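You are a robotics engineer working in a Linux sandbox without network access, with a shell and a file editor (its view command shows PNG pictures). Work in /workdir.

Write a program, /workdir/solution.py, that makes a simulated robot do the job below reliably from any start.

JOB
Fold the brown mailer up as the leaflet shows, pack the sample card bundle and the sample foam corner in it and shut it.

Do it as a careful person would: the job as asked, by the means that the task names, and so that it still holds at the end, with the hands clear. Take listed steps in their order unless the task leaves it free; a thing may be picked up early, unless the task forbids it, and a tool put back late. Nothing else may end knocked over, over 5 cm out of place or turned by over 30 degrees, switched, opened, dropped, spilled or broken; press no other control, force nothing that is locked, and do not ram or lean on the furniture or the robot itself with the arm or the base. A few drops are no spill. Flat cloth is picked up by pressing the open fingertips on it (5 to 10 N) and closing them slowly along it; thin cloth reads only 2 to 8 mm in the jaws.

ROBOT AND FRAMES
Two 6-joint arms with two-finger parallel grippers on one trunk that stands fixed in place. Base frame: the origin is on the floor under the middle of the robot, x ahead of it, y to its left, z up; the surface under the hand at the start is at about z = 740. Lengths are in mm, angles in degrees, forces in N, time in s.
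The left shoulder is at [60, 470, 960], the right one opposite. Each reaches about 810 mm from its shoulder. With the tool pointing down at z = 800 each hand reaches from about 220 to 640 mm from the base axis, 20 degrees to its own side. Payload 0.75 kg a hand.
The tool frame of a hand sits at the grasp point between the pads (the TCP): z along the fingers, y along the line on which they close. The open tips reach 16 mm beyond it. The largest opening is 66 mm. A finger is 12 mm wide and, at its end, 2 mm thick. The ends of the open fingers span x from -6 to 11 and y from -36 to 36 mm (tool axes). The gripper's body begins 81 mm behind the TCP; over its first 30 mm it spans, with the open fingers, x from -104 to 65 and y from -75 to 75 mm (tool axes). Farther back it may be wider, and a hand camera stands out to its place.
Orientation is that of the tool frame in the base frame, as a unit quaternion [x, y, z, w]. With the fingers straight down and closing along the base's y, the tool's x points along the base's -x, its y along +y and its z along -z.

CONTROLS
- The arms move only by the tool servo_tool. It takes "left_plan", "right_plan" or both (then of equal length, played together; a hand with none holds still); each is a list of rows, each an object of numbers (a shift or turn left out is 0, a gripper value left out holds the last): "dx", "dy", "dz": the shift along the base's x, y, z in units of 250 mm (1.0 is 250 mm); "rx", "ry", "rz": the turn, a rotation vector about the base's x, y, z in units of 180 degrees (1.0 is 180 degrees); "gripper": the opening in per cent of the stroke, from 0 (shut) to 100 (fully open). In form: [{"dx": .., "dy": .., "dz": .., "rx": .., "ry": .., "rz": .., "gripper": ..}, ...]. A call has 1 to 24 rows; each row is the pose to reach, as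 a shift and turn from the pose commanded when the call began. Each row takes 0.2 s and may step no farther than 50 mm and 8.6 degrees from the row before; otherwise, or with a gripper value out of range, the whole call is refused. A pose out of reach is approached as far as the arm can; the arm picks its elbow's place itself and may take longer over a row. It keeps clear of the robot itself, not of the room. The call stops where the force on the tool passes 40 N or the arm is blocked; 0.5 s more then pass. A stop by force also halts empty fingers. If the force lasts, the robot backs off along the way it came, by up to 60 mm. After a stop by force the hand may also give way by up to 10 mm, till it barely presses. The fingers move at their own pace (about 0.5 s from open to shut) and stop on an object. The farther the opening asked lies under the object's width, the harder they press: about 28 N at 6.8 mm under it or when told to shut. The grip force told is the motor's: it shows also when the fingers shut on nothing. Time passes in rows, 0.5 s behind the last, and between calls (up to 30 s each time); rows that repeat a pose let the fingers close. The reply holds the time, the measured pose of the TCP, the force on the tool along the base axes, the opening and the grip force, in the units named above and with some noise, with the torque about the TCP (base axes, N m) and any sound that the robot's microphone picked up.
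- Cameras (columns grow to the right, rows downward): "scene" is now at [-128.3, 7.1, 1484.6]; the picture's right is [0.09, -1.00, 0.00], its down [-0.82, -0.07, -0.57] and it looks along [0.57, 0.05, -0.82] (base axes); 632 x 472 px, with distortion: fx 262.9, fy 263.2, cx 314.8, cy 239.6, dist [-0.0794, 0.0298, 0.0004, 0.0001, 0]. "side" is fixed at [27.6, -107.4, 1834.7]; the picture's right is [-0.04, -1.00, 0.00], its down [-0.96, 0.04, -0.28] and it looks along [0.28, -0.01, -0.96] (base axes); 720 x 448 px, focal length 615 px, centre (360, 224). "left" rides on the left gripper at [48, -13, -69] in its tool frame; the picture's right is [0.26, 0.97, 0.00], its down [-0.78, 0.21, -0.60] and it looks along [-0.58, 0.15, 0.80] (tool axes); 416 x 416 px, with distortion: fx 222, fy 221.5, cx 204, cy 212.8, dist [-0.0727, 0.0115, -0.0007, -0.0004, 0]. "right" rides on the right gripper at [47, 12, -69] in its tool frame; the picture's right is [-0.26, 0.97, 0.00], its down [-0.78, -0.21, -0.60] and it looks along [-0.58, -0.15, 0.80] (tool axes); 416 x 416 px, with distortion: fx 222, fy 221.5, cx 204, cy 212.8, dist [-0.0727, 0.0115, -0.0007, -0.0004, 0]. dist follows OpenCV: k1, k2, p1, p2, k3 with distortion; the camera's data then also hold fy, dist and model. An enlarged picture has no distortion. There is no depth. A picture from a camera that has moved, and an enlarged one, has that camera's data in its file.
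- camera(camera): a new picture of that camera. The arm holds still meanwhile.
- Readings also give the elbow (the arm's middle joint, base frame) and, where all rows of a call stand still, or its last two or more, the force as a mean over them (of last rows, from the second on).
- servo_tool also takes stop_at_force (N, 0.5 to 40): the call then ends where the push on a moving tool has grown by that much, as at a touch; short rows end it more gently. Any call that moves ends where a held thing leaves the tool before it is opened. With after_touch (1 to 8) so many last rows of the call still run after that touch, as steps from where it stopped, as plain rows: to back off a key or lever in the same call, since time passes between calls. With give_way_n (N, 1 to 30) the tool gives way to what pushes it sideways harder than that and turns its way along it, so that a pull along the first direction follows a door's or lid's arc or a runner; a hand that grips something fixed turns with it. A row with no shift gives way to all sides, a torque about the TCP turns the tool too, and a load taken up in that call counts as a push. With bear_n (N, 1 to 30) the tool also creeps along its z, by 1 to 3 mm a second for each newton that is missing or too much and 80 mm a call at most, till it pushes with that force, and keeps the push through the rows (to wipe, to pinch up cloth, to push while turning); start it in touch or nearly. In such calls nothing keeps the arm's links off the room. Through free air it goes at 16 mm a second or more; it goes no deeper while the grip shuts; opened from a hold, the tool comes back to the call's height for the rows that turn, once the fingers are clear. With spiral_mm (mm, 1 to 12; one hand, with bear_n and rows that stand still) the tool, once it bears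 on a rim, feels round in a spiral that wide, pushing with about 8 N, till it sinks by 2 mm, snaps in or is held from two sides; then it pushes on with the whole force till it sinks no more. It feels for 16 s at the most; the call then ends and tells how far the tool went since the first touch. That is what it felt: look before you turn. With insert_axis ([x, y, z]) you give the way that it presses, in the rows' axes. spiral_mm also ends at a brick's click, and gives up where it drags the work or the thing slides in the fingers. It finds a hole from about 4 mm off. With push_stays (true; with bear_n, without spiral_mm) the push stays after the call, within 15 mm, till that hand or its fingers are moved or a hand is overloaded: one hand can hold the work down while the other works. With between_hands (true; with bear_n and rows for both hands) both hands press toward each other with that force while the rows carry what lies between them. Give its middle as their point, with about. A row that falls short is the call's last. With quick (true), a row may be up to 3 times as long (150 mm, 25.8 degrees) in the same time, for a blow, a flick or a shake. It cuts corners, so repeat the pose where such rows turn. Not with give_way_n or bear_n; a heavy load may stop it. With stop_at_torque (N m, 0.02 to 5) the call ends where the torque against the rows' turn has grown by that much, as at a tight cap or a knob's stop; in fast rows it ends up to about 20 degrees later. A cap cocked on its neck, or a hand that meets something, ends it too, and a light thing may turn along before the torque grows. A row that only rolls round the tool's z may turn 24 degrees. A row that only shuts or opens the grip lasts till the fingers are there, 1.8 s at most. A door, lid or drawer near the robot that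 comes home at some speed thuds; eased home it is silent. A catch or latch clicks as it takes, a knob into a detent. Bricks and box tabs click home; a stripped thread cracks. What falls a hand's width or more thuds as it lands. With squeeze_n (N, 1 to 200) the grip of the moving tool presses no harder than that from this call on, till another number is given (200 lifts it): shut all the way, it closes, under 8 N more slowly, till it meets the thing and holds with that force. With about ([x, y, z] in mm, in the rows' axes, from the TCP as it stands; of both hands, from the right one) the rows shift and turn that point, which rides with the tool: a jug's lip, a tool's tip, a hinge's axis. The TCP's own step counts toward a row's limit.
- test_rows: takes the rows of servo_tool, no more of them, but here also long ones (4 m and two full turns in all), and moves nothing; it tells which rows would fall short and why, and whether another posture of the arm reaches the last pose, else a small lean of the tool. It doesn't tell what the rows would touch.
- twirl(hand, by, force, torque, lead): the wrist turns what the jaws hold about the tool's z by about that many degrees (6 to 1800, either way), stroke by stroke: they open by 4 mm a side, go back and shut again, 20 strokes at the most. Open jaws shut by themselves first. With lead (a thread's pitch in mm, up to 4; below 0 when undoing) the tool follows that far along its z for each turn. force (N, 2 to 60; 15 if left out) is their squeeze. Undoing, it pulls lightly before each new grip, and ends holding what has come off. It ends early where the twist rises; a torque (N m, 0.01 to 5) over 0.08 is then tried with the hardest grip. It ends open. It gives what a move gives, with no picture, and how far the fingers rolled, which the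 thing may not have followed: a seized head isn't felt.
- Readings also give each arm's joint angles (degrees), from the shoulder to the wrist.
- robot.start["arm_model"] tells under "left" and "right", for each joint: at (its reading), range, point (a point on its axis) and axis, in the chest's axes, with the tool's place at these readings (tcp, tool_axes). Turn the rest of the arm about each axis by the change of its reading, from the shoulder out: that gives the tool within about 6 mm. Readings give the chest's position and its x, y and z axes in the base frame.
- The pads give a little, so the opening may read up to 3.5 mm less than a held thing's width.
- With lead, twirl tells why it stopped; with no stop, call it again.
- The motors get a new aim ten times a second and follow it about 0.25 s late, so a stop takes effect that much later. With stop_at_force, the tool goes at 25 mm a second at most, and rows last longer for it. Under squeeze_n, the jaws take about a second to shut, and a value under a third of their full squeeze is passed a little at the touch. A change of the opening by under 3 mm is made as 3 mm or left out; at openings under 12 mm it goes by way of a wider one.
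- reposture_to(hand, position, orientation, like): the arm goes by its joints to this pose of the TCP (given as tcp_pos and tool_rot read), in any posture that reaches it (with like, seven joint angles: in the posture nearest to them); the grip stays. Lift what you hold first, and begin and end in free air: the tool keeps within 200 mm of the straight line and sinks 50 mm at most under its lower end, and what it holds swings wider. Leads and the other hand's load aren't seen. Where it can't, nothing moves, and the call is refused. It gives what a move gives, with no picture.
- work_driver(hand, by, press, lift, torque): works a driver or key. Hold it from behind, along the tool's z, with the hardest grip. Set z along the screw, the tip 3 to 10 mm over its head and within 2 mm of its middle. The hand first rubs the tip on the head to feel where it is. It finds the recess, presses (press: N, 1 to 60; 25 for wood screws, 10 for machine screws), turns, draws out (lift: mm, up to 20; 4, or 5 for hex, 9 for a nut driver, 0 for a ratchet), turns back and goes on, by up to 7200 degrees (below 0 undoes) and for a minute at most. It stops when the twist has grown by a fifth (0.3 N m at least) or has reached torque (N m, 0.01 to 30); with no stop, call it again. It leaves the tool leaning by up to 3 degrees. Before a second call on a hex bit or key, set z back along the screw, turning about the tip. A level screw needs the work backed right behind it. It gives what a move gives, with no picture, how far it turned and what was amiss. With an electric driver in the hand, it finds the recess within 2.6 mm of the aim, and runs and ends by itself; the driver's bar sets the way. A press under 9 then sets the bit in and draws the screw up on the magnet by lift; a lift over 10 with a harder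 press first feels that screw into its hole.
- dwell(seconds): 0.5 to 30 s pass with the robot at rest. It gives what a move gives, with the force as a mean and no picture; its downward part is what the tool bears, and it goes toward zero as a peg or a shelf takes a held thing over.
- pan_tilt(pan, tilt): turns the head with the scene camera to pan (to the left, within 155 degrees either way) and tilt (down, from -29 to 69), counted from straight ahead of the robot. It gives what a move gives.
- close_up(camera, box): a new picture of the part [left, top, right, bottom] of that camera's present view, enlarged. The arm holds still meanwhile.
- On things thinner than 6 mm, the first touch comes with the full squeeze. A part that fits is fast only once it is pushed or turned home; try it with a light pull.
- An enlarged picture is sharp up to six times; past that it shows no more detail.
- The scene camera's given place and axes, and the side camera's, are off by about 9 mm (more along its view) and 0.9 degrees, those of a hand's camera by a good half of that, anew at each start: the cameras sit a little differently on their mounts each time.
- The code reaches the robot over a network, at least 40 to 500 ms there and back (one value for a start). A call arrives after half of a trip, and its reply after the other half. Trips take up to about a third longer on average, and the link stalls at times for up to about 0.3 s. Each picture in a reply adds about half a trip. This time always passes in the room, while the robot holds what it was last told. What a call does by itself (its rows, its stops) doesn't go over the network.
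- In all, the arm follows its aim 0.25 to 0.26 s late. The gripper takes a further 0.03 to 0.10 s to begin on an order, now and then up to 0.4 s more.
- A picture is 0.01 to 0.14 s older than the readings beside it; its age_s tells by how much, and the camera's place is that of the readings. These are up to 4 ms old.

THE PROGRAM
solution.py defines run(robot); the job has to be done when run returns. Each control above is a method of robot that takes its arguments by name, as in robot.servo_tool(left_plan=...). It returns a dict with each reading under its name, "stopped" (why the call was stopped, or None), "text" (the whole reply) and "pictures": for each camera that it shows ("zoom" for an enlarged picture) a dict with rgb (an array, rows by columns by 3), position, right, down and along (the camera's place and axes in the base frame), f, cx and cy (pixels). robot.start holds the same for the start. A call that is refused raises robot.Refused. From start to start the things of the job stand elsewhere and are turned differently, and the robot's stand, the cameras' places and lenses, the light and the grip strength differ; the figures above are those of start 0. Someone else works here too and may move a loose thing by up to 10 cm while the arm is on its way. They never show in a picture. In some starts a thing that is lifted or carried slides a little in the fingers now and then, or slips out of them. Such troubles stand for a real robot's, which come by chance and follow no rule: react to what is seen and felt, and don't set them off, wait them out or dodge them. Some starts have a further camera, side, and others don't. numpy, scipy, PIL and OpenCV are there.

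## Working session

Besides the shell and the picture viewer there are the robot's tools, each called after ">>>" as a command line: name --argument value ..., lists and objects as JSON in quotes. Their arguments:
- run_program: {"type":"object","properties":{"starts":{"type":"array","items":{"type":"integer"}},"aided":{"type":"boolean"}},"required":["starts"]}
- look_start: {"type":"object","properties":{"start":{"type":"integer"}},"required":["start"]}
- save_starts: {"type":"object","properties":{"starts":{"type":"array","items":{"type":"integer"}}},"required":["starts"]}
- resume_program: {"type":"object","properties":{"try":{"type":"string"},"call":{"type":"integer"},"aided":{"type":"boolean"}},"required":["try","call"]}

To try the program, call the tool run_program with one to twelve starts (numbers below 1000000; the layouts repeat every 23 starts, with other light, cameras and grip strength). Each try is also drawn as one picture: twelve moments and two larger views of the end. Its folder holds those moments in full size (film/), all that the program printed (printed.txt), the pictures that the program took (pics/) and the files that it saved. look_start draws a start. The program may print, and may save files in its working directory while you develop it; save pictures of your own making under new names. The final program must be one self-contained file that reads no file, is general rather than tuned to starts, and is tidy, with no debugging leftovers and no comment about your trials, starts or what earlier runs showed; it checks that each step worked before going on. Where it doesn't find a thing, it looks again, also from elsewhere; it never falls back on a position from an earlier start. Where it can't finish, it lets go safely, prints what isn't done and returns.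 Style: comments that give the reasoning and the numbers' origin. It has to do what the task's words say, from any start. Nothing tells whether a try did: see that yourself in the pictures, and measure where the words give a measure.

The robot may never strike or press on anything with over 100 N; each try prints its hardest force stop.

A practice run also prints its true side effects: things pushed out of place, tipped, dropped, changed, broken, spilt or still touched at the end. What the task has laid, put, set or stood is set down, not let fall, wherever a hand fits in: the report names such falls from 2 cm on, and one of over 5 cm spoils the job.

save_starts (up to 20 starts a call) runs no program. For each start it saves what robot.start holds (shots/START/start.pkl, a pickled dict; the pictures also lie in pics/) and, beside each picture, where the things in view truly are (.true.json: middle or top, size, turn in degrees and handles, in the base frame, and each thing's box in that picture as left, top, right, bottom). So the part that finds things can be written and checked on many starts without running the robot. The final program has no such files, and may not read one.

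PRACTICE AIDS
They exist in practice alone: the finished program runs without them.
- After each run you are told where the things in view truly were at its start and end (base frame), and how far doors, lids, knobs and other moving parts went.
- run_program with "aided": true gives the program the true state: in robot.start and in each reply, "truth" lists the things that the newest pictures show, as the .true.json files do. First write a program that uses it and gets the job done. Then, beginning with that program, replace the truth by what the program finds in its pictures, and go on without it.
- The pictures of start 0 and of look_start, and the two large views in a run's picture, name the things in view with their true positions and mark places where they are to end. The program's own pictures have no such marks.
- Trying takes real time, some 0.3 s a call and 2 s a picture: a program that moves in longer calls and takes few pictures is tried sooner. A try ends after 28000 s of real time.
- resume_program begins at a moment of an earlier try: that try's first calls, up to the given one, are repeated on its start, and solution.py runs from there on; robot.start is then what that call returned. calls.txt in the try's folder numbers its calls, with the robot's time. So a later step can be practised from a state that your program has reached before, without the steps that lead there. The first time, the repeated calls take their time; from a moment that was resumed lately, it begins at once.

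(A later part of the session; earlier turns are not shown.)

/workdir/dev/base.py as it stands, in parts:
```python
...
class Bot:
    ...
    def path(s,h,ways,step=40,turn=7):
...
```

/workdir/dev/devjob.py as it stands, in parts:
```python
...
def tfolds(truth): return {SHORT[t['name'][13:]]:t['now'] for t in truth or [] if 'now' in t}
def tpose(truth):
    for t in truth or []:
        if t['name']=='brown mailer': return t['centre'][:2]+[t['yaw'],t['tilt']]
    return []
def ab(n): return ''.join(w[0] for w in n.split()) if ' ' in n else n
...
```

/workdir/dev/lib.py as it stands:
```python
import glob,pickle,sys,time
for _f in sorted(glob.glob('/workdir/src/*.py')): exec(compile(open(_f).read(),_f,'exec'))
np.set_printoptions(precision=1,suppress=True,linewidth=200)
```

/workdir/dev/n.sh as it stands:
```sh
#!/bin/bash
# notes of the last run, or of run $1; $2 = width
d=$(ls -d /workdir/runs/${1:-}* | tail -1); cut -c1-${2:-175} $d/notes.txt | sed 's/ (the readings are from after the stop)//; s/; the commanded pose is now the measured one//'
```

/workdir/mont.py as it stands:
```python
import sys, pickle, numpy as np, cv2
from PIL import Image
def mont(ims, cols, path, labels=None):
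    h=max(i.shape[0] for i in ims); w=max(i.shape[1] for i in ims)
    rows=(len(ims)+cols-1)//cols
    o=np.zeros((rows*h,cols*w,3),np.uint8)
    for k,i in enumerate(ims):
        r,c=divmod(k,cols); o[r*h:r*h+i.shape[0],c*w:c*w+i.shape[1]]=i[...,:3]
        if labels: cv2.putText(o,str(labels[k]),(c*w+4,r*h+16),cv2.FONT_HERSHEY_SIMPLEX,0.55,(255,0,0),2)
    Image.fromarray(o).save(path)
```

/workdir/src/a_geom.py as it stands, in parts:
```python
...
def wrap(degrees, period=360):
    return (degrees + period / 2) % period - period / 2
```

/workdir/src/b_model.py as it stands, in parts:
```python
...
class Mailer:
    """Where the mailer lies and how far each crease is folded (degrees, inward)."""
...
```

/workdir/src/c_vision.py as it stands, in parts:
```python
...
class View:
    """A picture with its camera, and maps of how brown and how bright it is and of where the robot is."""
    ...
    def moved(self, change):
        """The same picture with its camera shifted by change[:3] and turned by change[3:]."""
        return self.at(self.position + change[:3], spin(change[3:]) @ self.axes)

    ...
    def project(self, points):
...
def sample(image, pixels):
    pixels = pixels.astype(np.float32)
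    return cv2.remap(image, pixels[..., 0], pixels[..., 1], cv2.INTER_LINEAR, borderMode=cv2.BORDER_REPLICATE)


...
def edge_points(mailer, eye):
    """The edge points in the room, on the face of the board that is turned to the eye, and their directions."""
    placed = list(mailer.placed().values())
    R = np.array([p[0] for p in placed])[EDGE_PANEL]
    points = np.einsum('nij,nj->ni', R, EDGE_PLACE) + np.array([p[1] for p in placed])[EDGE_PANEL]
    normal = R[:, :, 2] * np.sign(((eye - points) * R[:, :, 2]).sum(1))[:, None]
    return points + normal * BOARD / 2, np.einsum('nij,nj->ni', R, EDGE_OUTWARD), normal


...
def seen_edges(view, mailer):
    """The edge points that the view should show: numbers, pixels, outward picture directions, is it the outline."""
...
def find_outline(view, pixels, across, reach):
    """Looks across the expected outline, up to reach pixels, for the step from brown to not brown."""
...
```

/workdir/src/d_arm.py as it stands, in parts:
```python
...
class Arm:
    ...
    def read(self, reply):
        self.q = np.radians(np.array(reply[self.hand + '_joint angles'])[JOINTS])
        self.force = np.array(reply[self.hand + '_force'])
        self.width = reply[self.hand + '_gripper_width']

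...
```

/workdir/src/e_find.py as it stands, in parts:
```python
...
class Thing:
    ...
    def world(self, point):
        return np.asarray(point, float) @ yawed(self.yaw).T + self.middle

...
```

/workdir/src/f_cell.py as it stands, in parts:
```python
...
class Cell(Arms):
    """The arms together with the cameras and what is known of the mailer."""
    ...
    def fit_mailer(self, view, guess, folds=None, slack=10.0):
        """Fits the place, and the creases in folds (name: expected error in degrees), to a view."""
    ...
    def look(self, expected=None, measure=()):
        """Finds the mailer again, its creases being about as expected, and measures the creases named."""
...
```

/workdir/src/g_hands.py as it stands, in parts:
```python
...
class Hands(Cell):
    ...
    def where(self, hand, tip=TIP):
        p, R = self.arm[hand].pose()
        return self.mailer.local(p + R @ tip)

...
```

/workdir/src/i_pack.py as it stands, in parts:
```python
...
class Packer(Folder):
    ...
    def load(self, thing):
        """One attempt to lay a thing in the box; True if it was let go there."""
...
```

```bash
cd /workdir; dev/n.sh "" 210
```

```text
#545 look 388 7 -89 (+4 -1 +0 t0) lw=71/76 
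    drag (-75, -24, 65) (75, -24, 65)
#555 look 341 9 -88 (+4 -1 +1 t0)  
#556 look 341 9 -88 (+4 -1 +1 t0)  
    load card bundle -2.84
    pick card bundle [-2. -3.  0.] 0.0 0.8
    gripped 49.3 [-429.9   42.     2. ]
  over l[-25,-2,80] w49 F[-3,-1,-1] | li=86 lt=95 lw=76 [337,10,-89,0]  c[-25, -1, 87] yaw-180 t0 f[329, 20, 8] yaw-93 t0
    down 49.5 [-25.3   0.8   5.2]
    inspected [-21.9   3.7   0. ] 179.3 0.54
  pushed l[-11,2,13] w0 F[4,2,0] | li=86 [338,9,-89,0]  c[-41, 2, 11] yaw176 t0 f[329, 20, 8] yaw-93 t0
#584 look 342 8 -88 (+4 -1 +1 t0)  
    load foam corner 12.85
    pick foam corner [11. 10.  0.] -174.0 0.52
#593 look 342 8 -88 (+4 -1 +1 t0)  
    load foam corner 12.97
    pick foam corner [-2.  0.  0.] -1.5 0.66
    gripped 21.6 [325.4 -11.2   3.3]
  over r[16,-1,79] w16 F[3,-2,1] | li=86 lw=76 [338,9,-89,0]  c[-42, 1, 11] yaw176 t0 f[38, -16, 85] yaw0 t0
    down 15.8 [15.3  0.   6.9]
    inspected [ 38.7 -11.1   0. ] 0.31 0.72
#616 look 342 7 -88 (+4 -1 +1 t0)  
CK packed 616
  132 l[-77,-20,63] w0 F[2,1,24] r[57,53,104] w48 F[2,-2,0] | li=85 lt=95 lw=76 rw=143 [333,8,-92,0] 
  pinched l[-77,-20,63] w0 F[0,1,26] r[48,54,102] w6 F[3,-3,2] | li=85 lt=95 lw=76 rw=172 [336,10,-90,0] 
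#644 look 340 10 -89 (+4 -2 +1 t0) rw=104/95 
  132 l[-56,50,102] w48 F[-2,-3,1] r[76,-21,64] w0 F[-1,3,24] | li=86 lw=132 ri=85 rt=95 rw=95 [335,11,-90,0] 
  pinched l[-50,60,104] w6 F[-4,-2,0] r[76,-20,64] w0 F[0,0,28] | li=86 lw=172 ri=86 rt=95 rw=95 [337,10,-91,1] 
  75 l[-50,53,100] w9 F[-3,-3,10] | flap=62 li=86 lw=172 lid=20 rw=95 [338,9,-91,4] 
  118 l[-51,56,100] w6 F[0,0,10] r[14,13,153] w0 F[-1,-3,3] | flap=122 li=86 lw=172 lid=1 rw=95 [338,8,-90,0] 
#691 look 348 1 -91 (+5 -2 +1 t0) flap=68/nan 
CK wings 691
    drag (-75, -24, 65) (75, -24, 65)
#701 look 345 8 -90 (+4 -2 +1 t0)  
  0/104 l[-90,-9,67] w0 F[3,3,21] r[13,64,168] w50 F[-1,0,8] | back=90 flap=112 li=85 lt=95 lw=103 lid=2 rw=95 [341,10,-91,0] 
  22/113 l[-90,-9,67] w0 F[2,2,22] r[13,5,138] w43 F[-2,-5,5] | back=89 flap=115 li=85 lt=95 lw=103 lid=38 rw=95 [341,10,-91,0] 
STOP 722 stopped in row 1 (right hand): the held thing left the tool
  50/118 l[-90,-9,67] w0 F[0,2,24] r[17,-10,100] w49 F[-6,0,2] | flap=115 li=86 lt=95 lw=103 lid=54 rw=95 [345,11,-90,0] 
STOP 726 stopped in row 2 (right hand): the held thing left the tool
  67/112 l[-90,-9,67] w0 F[2,3,23] r[17,-19,84] w47 F[2,-2,2] | flap=103 li=86 lw=103 lid=70 rw=95 [349,13,-90,0] 
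  80 l[-90,-9,67] w0 F[4,2,22] r[19,-37,76] w66 F[2,1,3] | flap=95 li=86 lw=102 lid=84 rw=95 [349,13,-90,0] 
  90 l[-90,-9,67] w0 F[5,3,21] r[20,-38,68] w66 F[4,0,22] | flap=88 li=86 lw=102 lid=91 rw=95 [349,13,-90,0] 
#745 look 353 11 -90 (+5 -3 +0 t0) lid=45/nan ~ rw=104/95
  0/104 l[-89,-10,66] w0 F[2,2,22] r[16,-20,101] w49 F[3,-3,0] | flap=88 li=86 lw=102 lid=91 rw=95 [348,14,-90,0] 
  22/113 l[-89,-10,66] w0 F[2,1,22] r[16,-19,107] w42 F[3,-1,0] | flap=88 li=86 lw=102 lid=91 rw=95 [348,14,-90,0] 
  50/118 l[-88,-10,67] w0 F[2,2,22] r[14,-13,101] w48 F[2,0,0] | flap=88 li=86 lw=102 lid=91 rw=95 [348,14,-90,0] 
  67/112 l[-89,-10,67] w0 F[2,3,23] r[15,-24,84] w48 F[-1,-1,1] | flap=88 li=86 lw=102 lid=91 rw=95 [348,14,-90,0] 
  80 l[-89,-11,67] w0 F[2,1,23] r[18,-46,75] w66 F[2,-2,0] | flap=88 li=86 lw=102 lid=91 rw=95 [348,14,-90,0] 
  90 l[-89,-10,67] w0 F[3,3,21] r[19,-46,68] w65 F[6,-2,20] | flap=88 li=86 lw=102 lid=92 rw=95 [348,14,-90,0] 
#773 look 352 12 -90 (+4 -3 +0 t0) lid=48/nan ~ rw=104/95
  0/104 l[-88,-12,67] w0 F[2,2,22] r[17,-21,93] w49 F[2,-3,-1] | flap=88 li=86 lw=102 lid=91 rw=95 [347,15,-90,0] 
  22/113 l[-88,-12,67] w0 F[2,1,22] r[16,-21,104] w42 F[1,0,-1] | flap=88 li=86 lw=102 lid=91 rw=95 [347,15,-90,0] 
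  50/118 l[-88,-12,66] w0 F[2,1,22] r[15,-15,99] w48 F[0,1,1] | flap=88 li=86 lw=102 lid=91 rw=95 [347,16,-90,0] 
  67/112 l[-88,-12,67] w0 F[2,1,23] r[15,-23,85] w48 F[-1,0,1] | flap=88 li=86 lw=102 lid=91 rw=95 [347,16,-90,0] 
  80 l[-88,-12,67] w0 F[1,1,22] r[19,-46,74] w66 F[3,-1,0] | flap=88 li=86 lw=102 lid=91 rw=95 [347,16,-90,0] 
  90 l[-88,-12,67] w0 F[2,4,20] r[20,-47,67] w65 F[5,-1,20] | flap=88 li=86 lw=102 lid=92 rw=95 [347,16,-90,0] 
#801 look 345 14 -89 (-2 -3 -0 t0) lid=52/nan ~ rw=104/95
FAILED the lid panel does not stay folded
```

```bash
cd /workdir; python3 - <<'E'
import pickle
L=pickle.load(open('runs/102_start2/log.pkl','rb'))
for i,(k,p) in enumerate(L): print(i,k,p['tag'],p['n'],end=' | ')
E
cat dev/show.py; python3 dev/show.py 102 3 0.75 "[5,7,12,15,-8,-1]"
```

```text
0 scene_zoom look:left wing 545 | 1 scene_zoom look: 555 | 2 scene_zoom look: 556 | 3 scene_zoom  557 | 4 scene_zoom  558 | 5 left  561 | 6 scene_zoom over 568 | 7 left  574 | 8 scene_zoom pushed 577 | 9 scene_zoom look: 584 | 10 scene_zoom  585 | 11 scene_zoom  586 | 12 right  589 | 13 scene_zoom look: 593 | 14 scene_zoom  594 | 15 scene_zoom  595 | 16 right  598 | 17 scene_zoom over 605 | 18 right  611 | 19 scene_zoom look: 616 | 20 scene_zoom 132 634 | 21 scene_zoom pinched 637 | 22 scene_zoom look:right wing 644 | 23 scene_zoom 132 658 | 24 scene_zoom pinched 661 | 25 scene_zoom 75 676 | 26 scene_zoom 118 683 | 27 scene_zoom look:flap 691 | 28 scene_zoom look: 701 | 29 scene_zoom 0/104 711 | 30 scene_zoom 22/113 718 | 31 scene_zoom 50/118 725 | 32 scene_zoom 67/112 733 | 33 scene_zoom 80 735 | 34 scene_zoom 90 737 | 35 scene_zoom look:lid 745 | 36 scene_zoom 0/104 753 | 37 scene_zoom 22/113 757 | 38 scene_zoom 50/118 760 | 39 scene_zoom 67/112 763 | 40 scene_zoom 80 765 | 41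 scene_zoom 90 767 | 42 scene_zoom look:lid 773 | 43 scene_zoom 0/104 781 | 44 scene_zoom 22/113 785 | 45 scene_zoom 50/118 788 | 46 scene_zoom 67/112 791 | 47 scene_zoom 80 793 | 48 scene_zoom 90 795 | 49 scene_zoom look:lid 801 | import sys,glob,pickle,numpy as np,cv2
sys.path.insert(0,'/workdir')
from mont import *
def last(): return sorted(glob.glob('/workdir/runs/*'),key=lambda p:int(p.split('/')[-1].split('_')[0]))[-1]
def rundir(a):
    if a=='-': return last()
    n,_,s=str(a).partition(':'); return sorted(glob.glob('/workdir/runs/%03d_start%s'%(int(n),s or '*')))[0]
if __name__=='__main__':
    d=rundir(sys.argv[1]); L=pickle.load(open(d+'/log.pkl','rb'))
    cols=int(sys.argv[2]); sc=float(sys.argv[3]); idx=eval(sys.argv[4]) if len(sys.argv)>4 else range(len(L))
    idx=[i for i in idx if i<len(L)]
    ims=[cv2.resize(L[i][1]['rgb'],None,fx=sc,fy=sc,interpolation=cv2.INTER_AREA) for i in idx]
    mont(ims,cols,'/workdir/v/a.png',[f"{i} {L[i][1].get('tag','')}" for i in idx]); print(d,len(L))
/workdir/runs/102_start2 50
```

View /workdir/v/a.png

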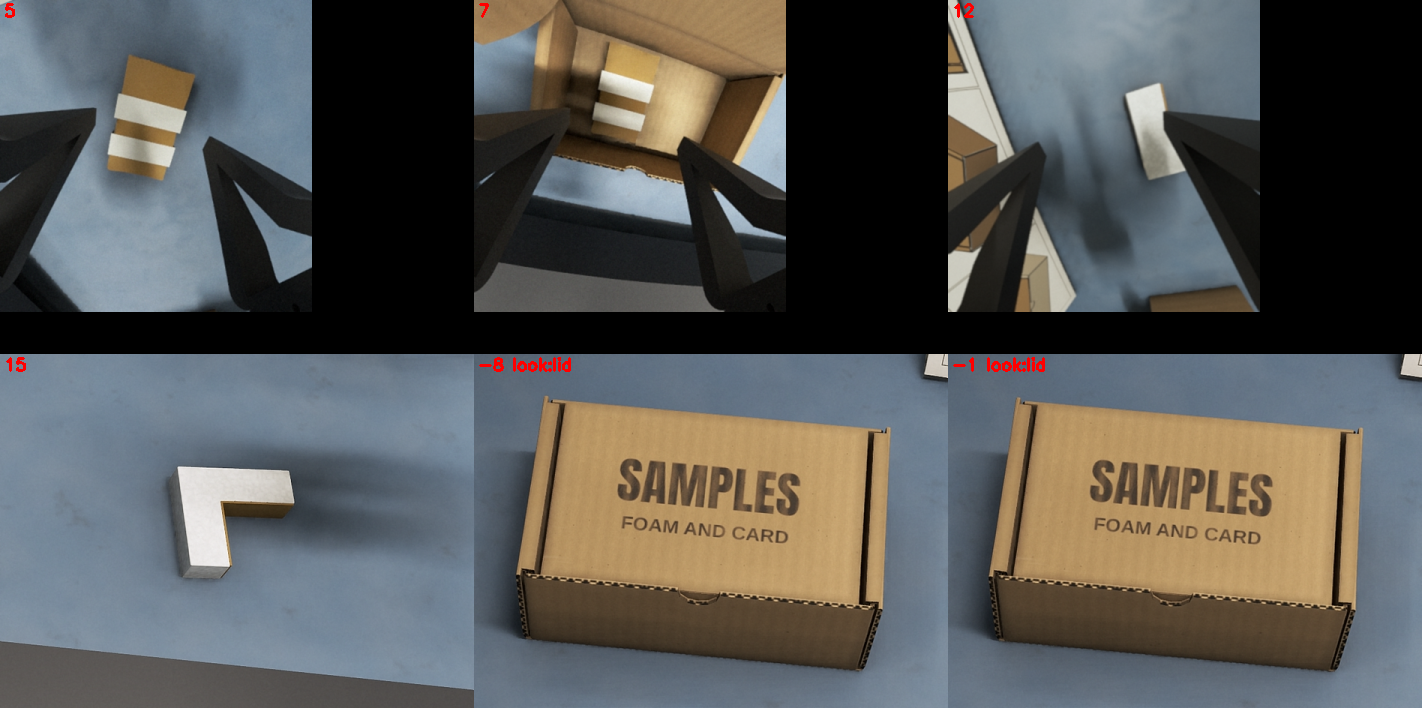

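```bash
cd /workdir; cat > dev/t40.py <<'E'
from devjob import *
for run,idx in (('102_start2',[28,30,31,32,33,34,35,42,49]),):
    L=pickle.load(open('/workdir/runs/%s/log.pkl'%run,'rb'))
    j=object.__new__(Job)
    for i in idx:
        p=L[i][1]; v=View(p).moved(p['scene_error']); m=Mailer(*p['mailer']).but({'lid':90,'flap':90,'back':90})
        m,c,s=j.fit_mailer(v,m,{},6)
        grid=np.stack([*np.meshgrid(np.arange(-70,71,2),np.arange(-54,55,4)),np.full((28,71),66)],-1)
        r=np.percentile(sample(v.bright,v.project(m.world(grid))),80,axis=1)
        print(i,p['tag'],tfolds(p['truth']).get('lid'),'%.0f %.0f %.0f'%(m.x,m.y,m.yaw),tpose(p['truth']),c,round(s,2),np.round(100*r/r.max()).astype(int))
E
python3 dev/t40.py; grep -il "someone\|was moved" runs/*/calls.txt runs/*/printed.txt | head; head -5 runs/102_start2/calls.txt; tail -3 runs/102_start2/calls.txt
```

```text
28 look: None 345 8 -90 [341.0, 10.0, -91.0, 0] 50 0.22 [100  94  95  95  91  62  62  95  95  95  94  83  45  41  30  21  12  16  19  21  22  23  25  25  26  26  26  23]
30 22/113 37.9 346 8 -91 [341.0, 10.0, -91.0, 0] 81 0.34 [100  49  47  47  37  34  31  40  34  31  26  74  77  77  77  77  77  76  77  77  76  77  77  77  77  78  78  79]
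31 50/118 53.7 351 9 -89 [345.0, 11.0, -90.0, 0] 80 0.41 [ 53  51  43  37  69  76  75  73  69  65  65  67  66  65  63  56  49  45  47  47  49  53  75  80  79  84  99 100]
32 67/112 69.8 346 11 -90 [349.0, 13.0, -90.0, 0] 28 0.17 [ 47  44  40  63  59  57  57  49  50  47  46  57  56  53  55  76  83  90 100  99  76  76  78  69  74  51  33  28]
33 80 84.5 354 11 -90 [349.0, 13.0, -90.0, 0] 51 0.3 [ 48  91  96  97  97  96  89  78  70  49  48  48  48  47  46  45  51  61  69  80  93  96  98  98  99 100  99  88]
34 90 91.2 354 11 -90 [349.0, 13.0, -90.0, 0] 37 0.27 [ 93  94  94  92  83  73  65  48  47  47  46  45  44  43  45  53  63  72  82  93  94  95  96  98  99 100  96  81]
35 look:lid None 353 11 -89 [348.0, 14.0, -90.0, 0] 92 0.34 [ 96 100 100  99  98  98  98  98  97  96  97  97  97  96  97  97  97  97  97  98  97  98  98  98  99  99  98  92]
42 look:lid None 351 12 -89 [348.0, 15.0, -90.0, 0] 87 0.33 [ 95 100 100  99  98  98  98  98  97  96  97  97  96  95  97  96  96  97  97  97  98  98  98  98  98  99  98  92]
49 look:lid None 350 15 -89 [347.0, 17.0, -89.0, 0] 69 0.28 [ 95 100  99  99  98  98  98  98  96  97  97  97  96  96  97  97  97  97  96  97  97  97  97  98  98  99  98  92]
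1 1.7 s reposture_to
2 3.6 s reposture_to
3 3.8 s camera
4 4.3 s close_up
5 6.9 s servo_tool
799 1473.7 s servo_tool
800 1479.1 s servo_tool
801 1479.2 s close_up
```

```bash
cd /workdir; cat > dev/ov.py <<'E'
from devjob import *
sys.path.insert(0,'/workdir')
from mont import *
def overlay(v,m,reach=4):
    im=v.data['rgb'].copy(); ch,px,ac,out=seen_edges(v,m)
    t,found,free=find_outline(v,px[out],ac[out],reach)
    for q,o in zip(px,out): cv2.circle(im,tuple(np.round(q).astype(int)),1,(255,0,0) if o else (255,255,0),-1)
    for q in t[found]: cv2.circle(im,tuple(np.round(q).astype(int)),1,(0,255,0),-1)
    return im
if __name__=='__main__':
    L=pickle.load(open('/workdir/runs/102_start2/log.pkl','rb')); j=object.__new__(Job); ims=[]
    for i,f in ((35,{'lid':90,'flap':90,'back':90}),(19,{})):
        p=L[i][1]; v=View(p).moved(p['scene_error']); m=Mailer(*p['mailer']).but(f)
        m,c,s=j.fit_mailer(v,m,{},6); ims.append(overlay(v,m)); print(c,s)
    mont(ims,2,'/workdir/v/a.png',['','']) 
E
python3 dev/ov.py
```

```text
92 0.34074074074074073
165 0.5108359133126935
```

View /workdir/v/a.png

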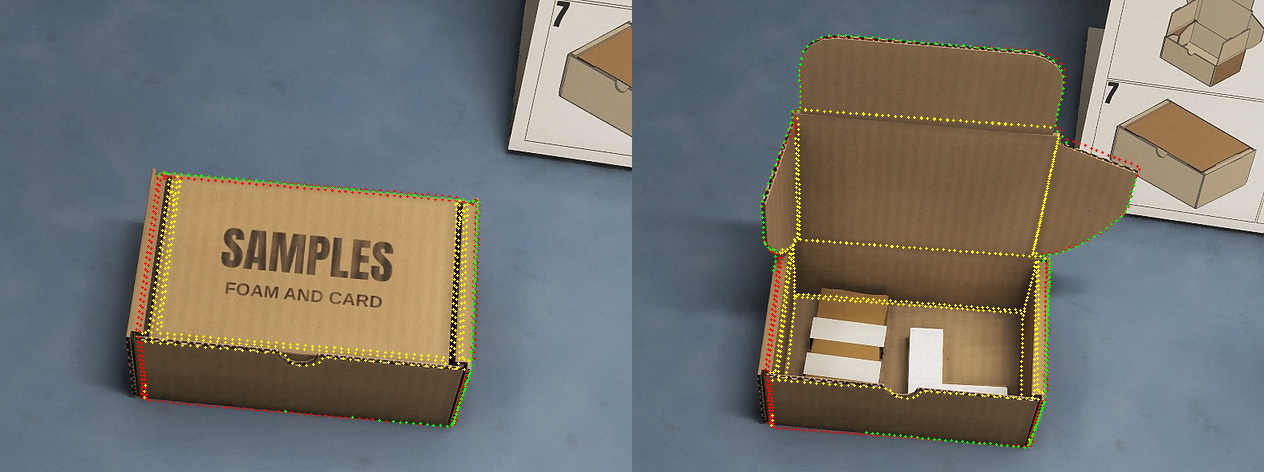

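```bash
cd /workdir; cat > dev/t41.py <<'E'
from devjob import *
# replay the logged looks
runs=sys.argv[1:]
for run in runs:
    L=pickle.load(open(glob.glob('/workdir/runs/%s*/log.pkl'%run)[0],'rb'))
    j=object.__new__(Job); out=[]
    for i,(k,p) in enumerate(L):
        if not p['tag'].startswith('look') or 'zoom' not in k or not p.get('guess'): continue
        v=View(p).moved(p['scene_error']); j.overview=v; j.close_up=lambda *a:v; j.scene=lambda:v
        j.mailer=Mailer(*p['mailer']); meas=[m for m in p['tag'][5:].split(',') if m]
        Cell.look.__globals__['_look'](j,p['guess'][3],meas); m=j.mailer; tp=tpose(p['truth']); f=tfolds(p['truth'])
        if tp: out.append('%d(%+.0f %+.0f %+.0f)%s'%(p['n'],m.x-tp[0],m.y-tp[1],wrap(m.yaw-tp[2]),''.join('%s%.0f/%.0f'%(ab(k),m.folds[k],f.get(k,np.nan)) for k in meas)))
    print(run,*out)
E
python3 dev/t41.py 099 101 102 > /tmp/before.txt &
cp -r src /tmp/src_old; sleep 3
python3 - <<'E'
p='/workdir/src/c_vision.py'; s=open(p).read()
s=s.replace('''    """The edge points in the room, on the face of the board that is turned to the eye, and their directions."""''','''    """The edge points in the room and their directions: on the face turned to the eye, but on the outside of a wall."""''')
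s=s.replace('''    return points + normal * BOARD / 2, np.einsum''','''    face = np.where(np.abs(R[:, 2:, 2]) < 0.4, -R[:, :, 2], normal)
    return points + face * BOARD / 2, np.einsum''')
open(p,'w').write(s)
E
python3 dev/t41.py 099 101 102 > /tmp/after.txt; wait; cat /tmp/before.txt; echo; cat /tmp/after.txt
```

```text
099 143(+5 +1 +0)front29/32 172(+5 +0 +0)back54/59 182(+5 +0 +0) 192(+4 +1 -1) 208(+5 +0 +0)li19/21 221(+5 +0 -1)ri-1/-0 238(+6 +0 +0)ri18/20 259(+5 +0 +0)front30/nan 287(+5 +1 -0)front86/nan 305(+5 +1 -0)lfe90/92 323(+5 +1 -0)rfe86/92 333(+5 +0 -0) 343(+5 +1 -0) 363(+5 +1 -0)rbe78/82 384(+5 +1 -0)lbe78/81
101 471(+5 +0 -0)ro87/90 478(+5 -1 +0) 488(+5 -1 +0) 537(+5 -2 +0)lo85/90 544(+4 -1 +1)
102 545(+4 -1 +0)lw71/76 555(+4 -1 +1) 556(+4 -1 +1) 584(+4 -1 +1) 593(+4 -1 +1) 616(+4 -1 +1) 644(+4 -2 +1)rw104/95 691(+5 -2 +1)flap68/nan 701(+4 -2 +1) 745(+5 -3 +0)lid45/nan 773(+4 -3 +0)lid48/nan 801(-2 -3 -0)lid52/nan

099 143(+5 +1 +0)front29/32 172(+5 +0 +0)back54/59 182(+5 +0 +0) 192(+4 +1 -1) 208(+5 +0 +0)li19/21 221(+5 +0 -1)ri-1/-0 238(+6 +0 +0)ri18/20 259(+5 +0 +0)front30/nan 287(+5 +1 -0)front86/nan 305(+5 +1 -0)lfe94/92 323(+5 +1 -0)rfe90/92 333(+5 +0 -0) 343(+5 +1 -0) 363(+5 +1 -0)rbe81/82 384(+5 +1 -0)lbe82/81
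101 471(+5 +0 -0)ro90/90 478(+5 -0 -0) 488(+5 +0 -0) 537(+6 +0 -0)lo89/90 544(+5 +1 -0)
102 545(+5 +1 -0)lw76/76 555(+5 +1 -0) 556(+5 +1 -0) 584(+5 +1 -0) 593(+5 +1 -0) 616(+5 +0 -0) 644(+5 -0 +0)rw104/95 691(+5 +0 +0)flap69/nan 701(+5 +1 +0) 745(+5 -0 +0)lid118/nan 773(+4 +0 +0)lid116/nan 801(+4 +0 -0)lid117/nan
```

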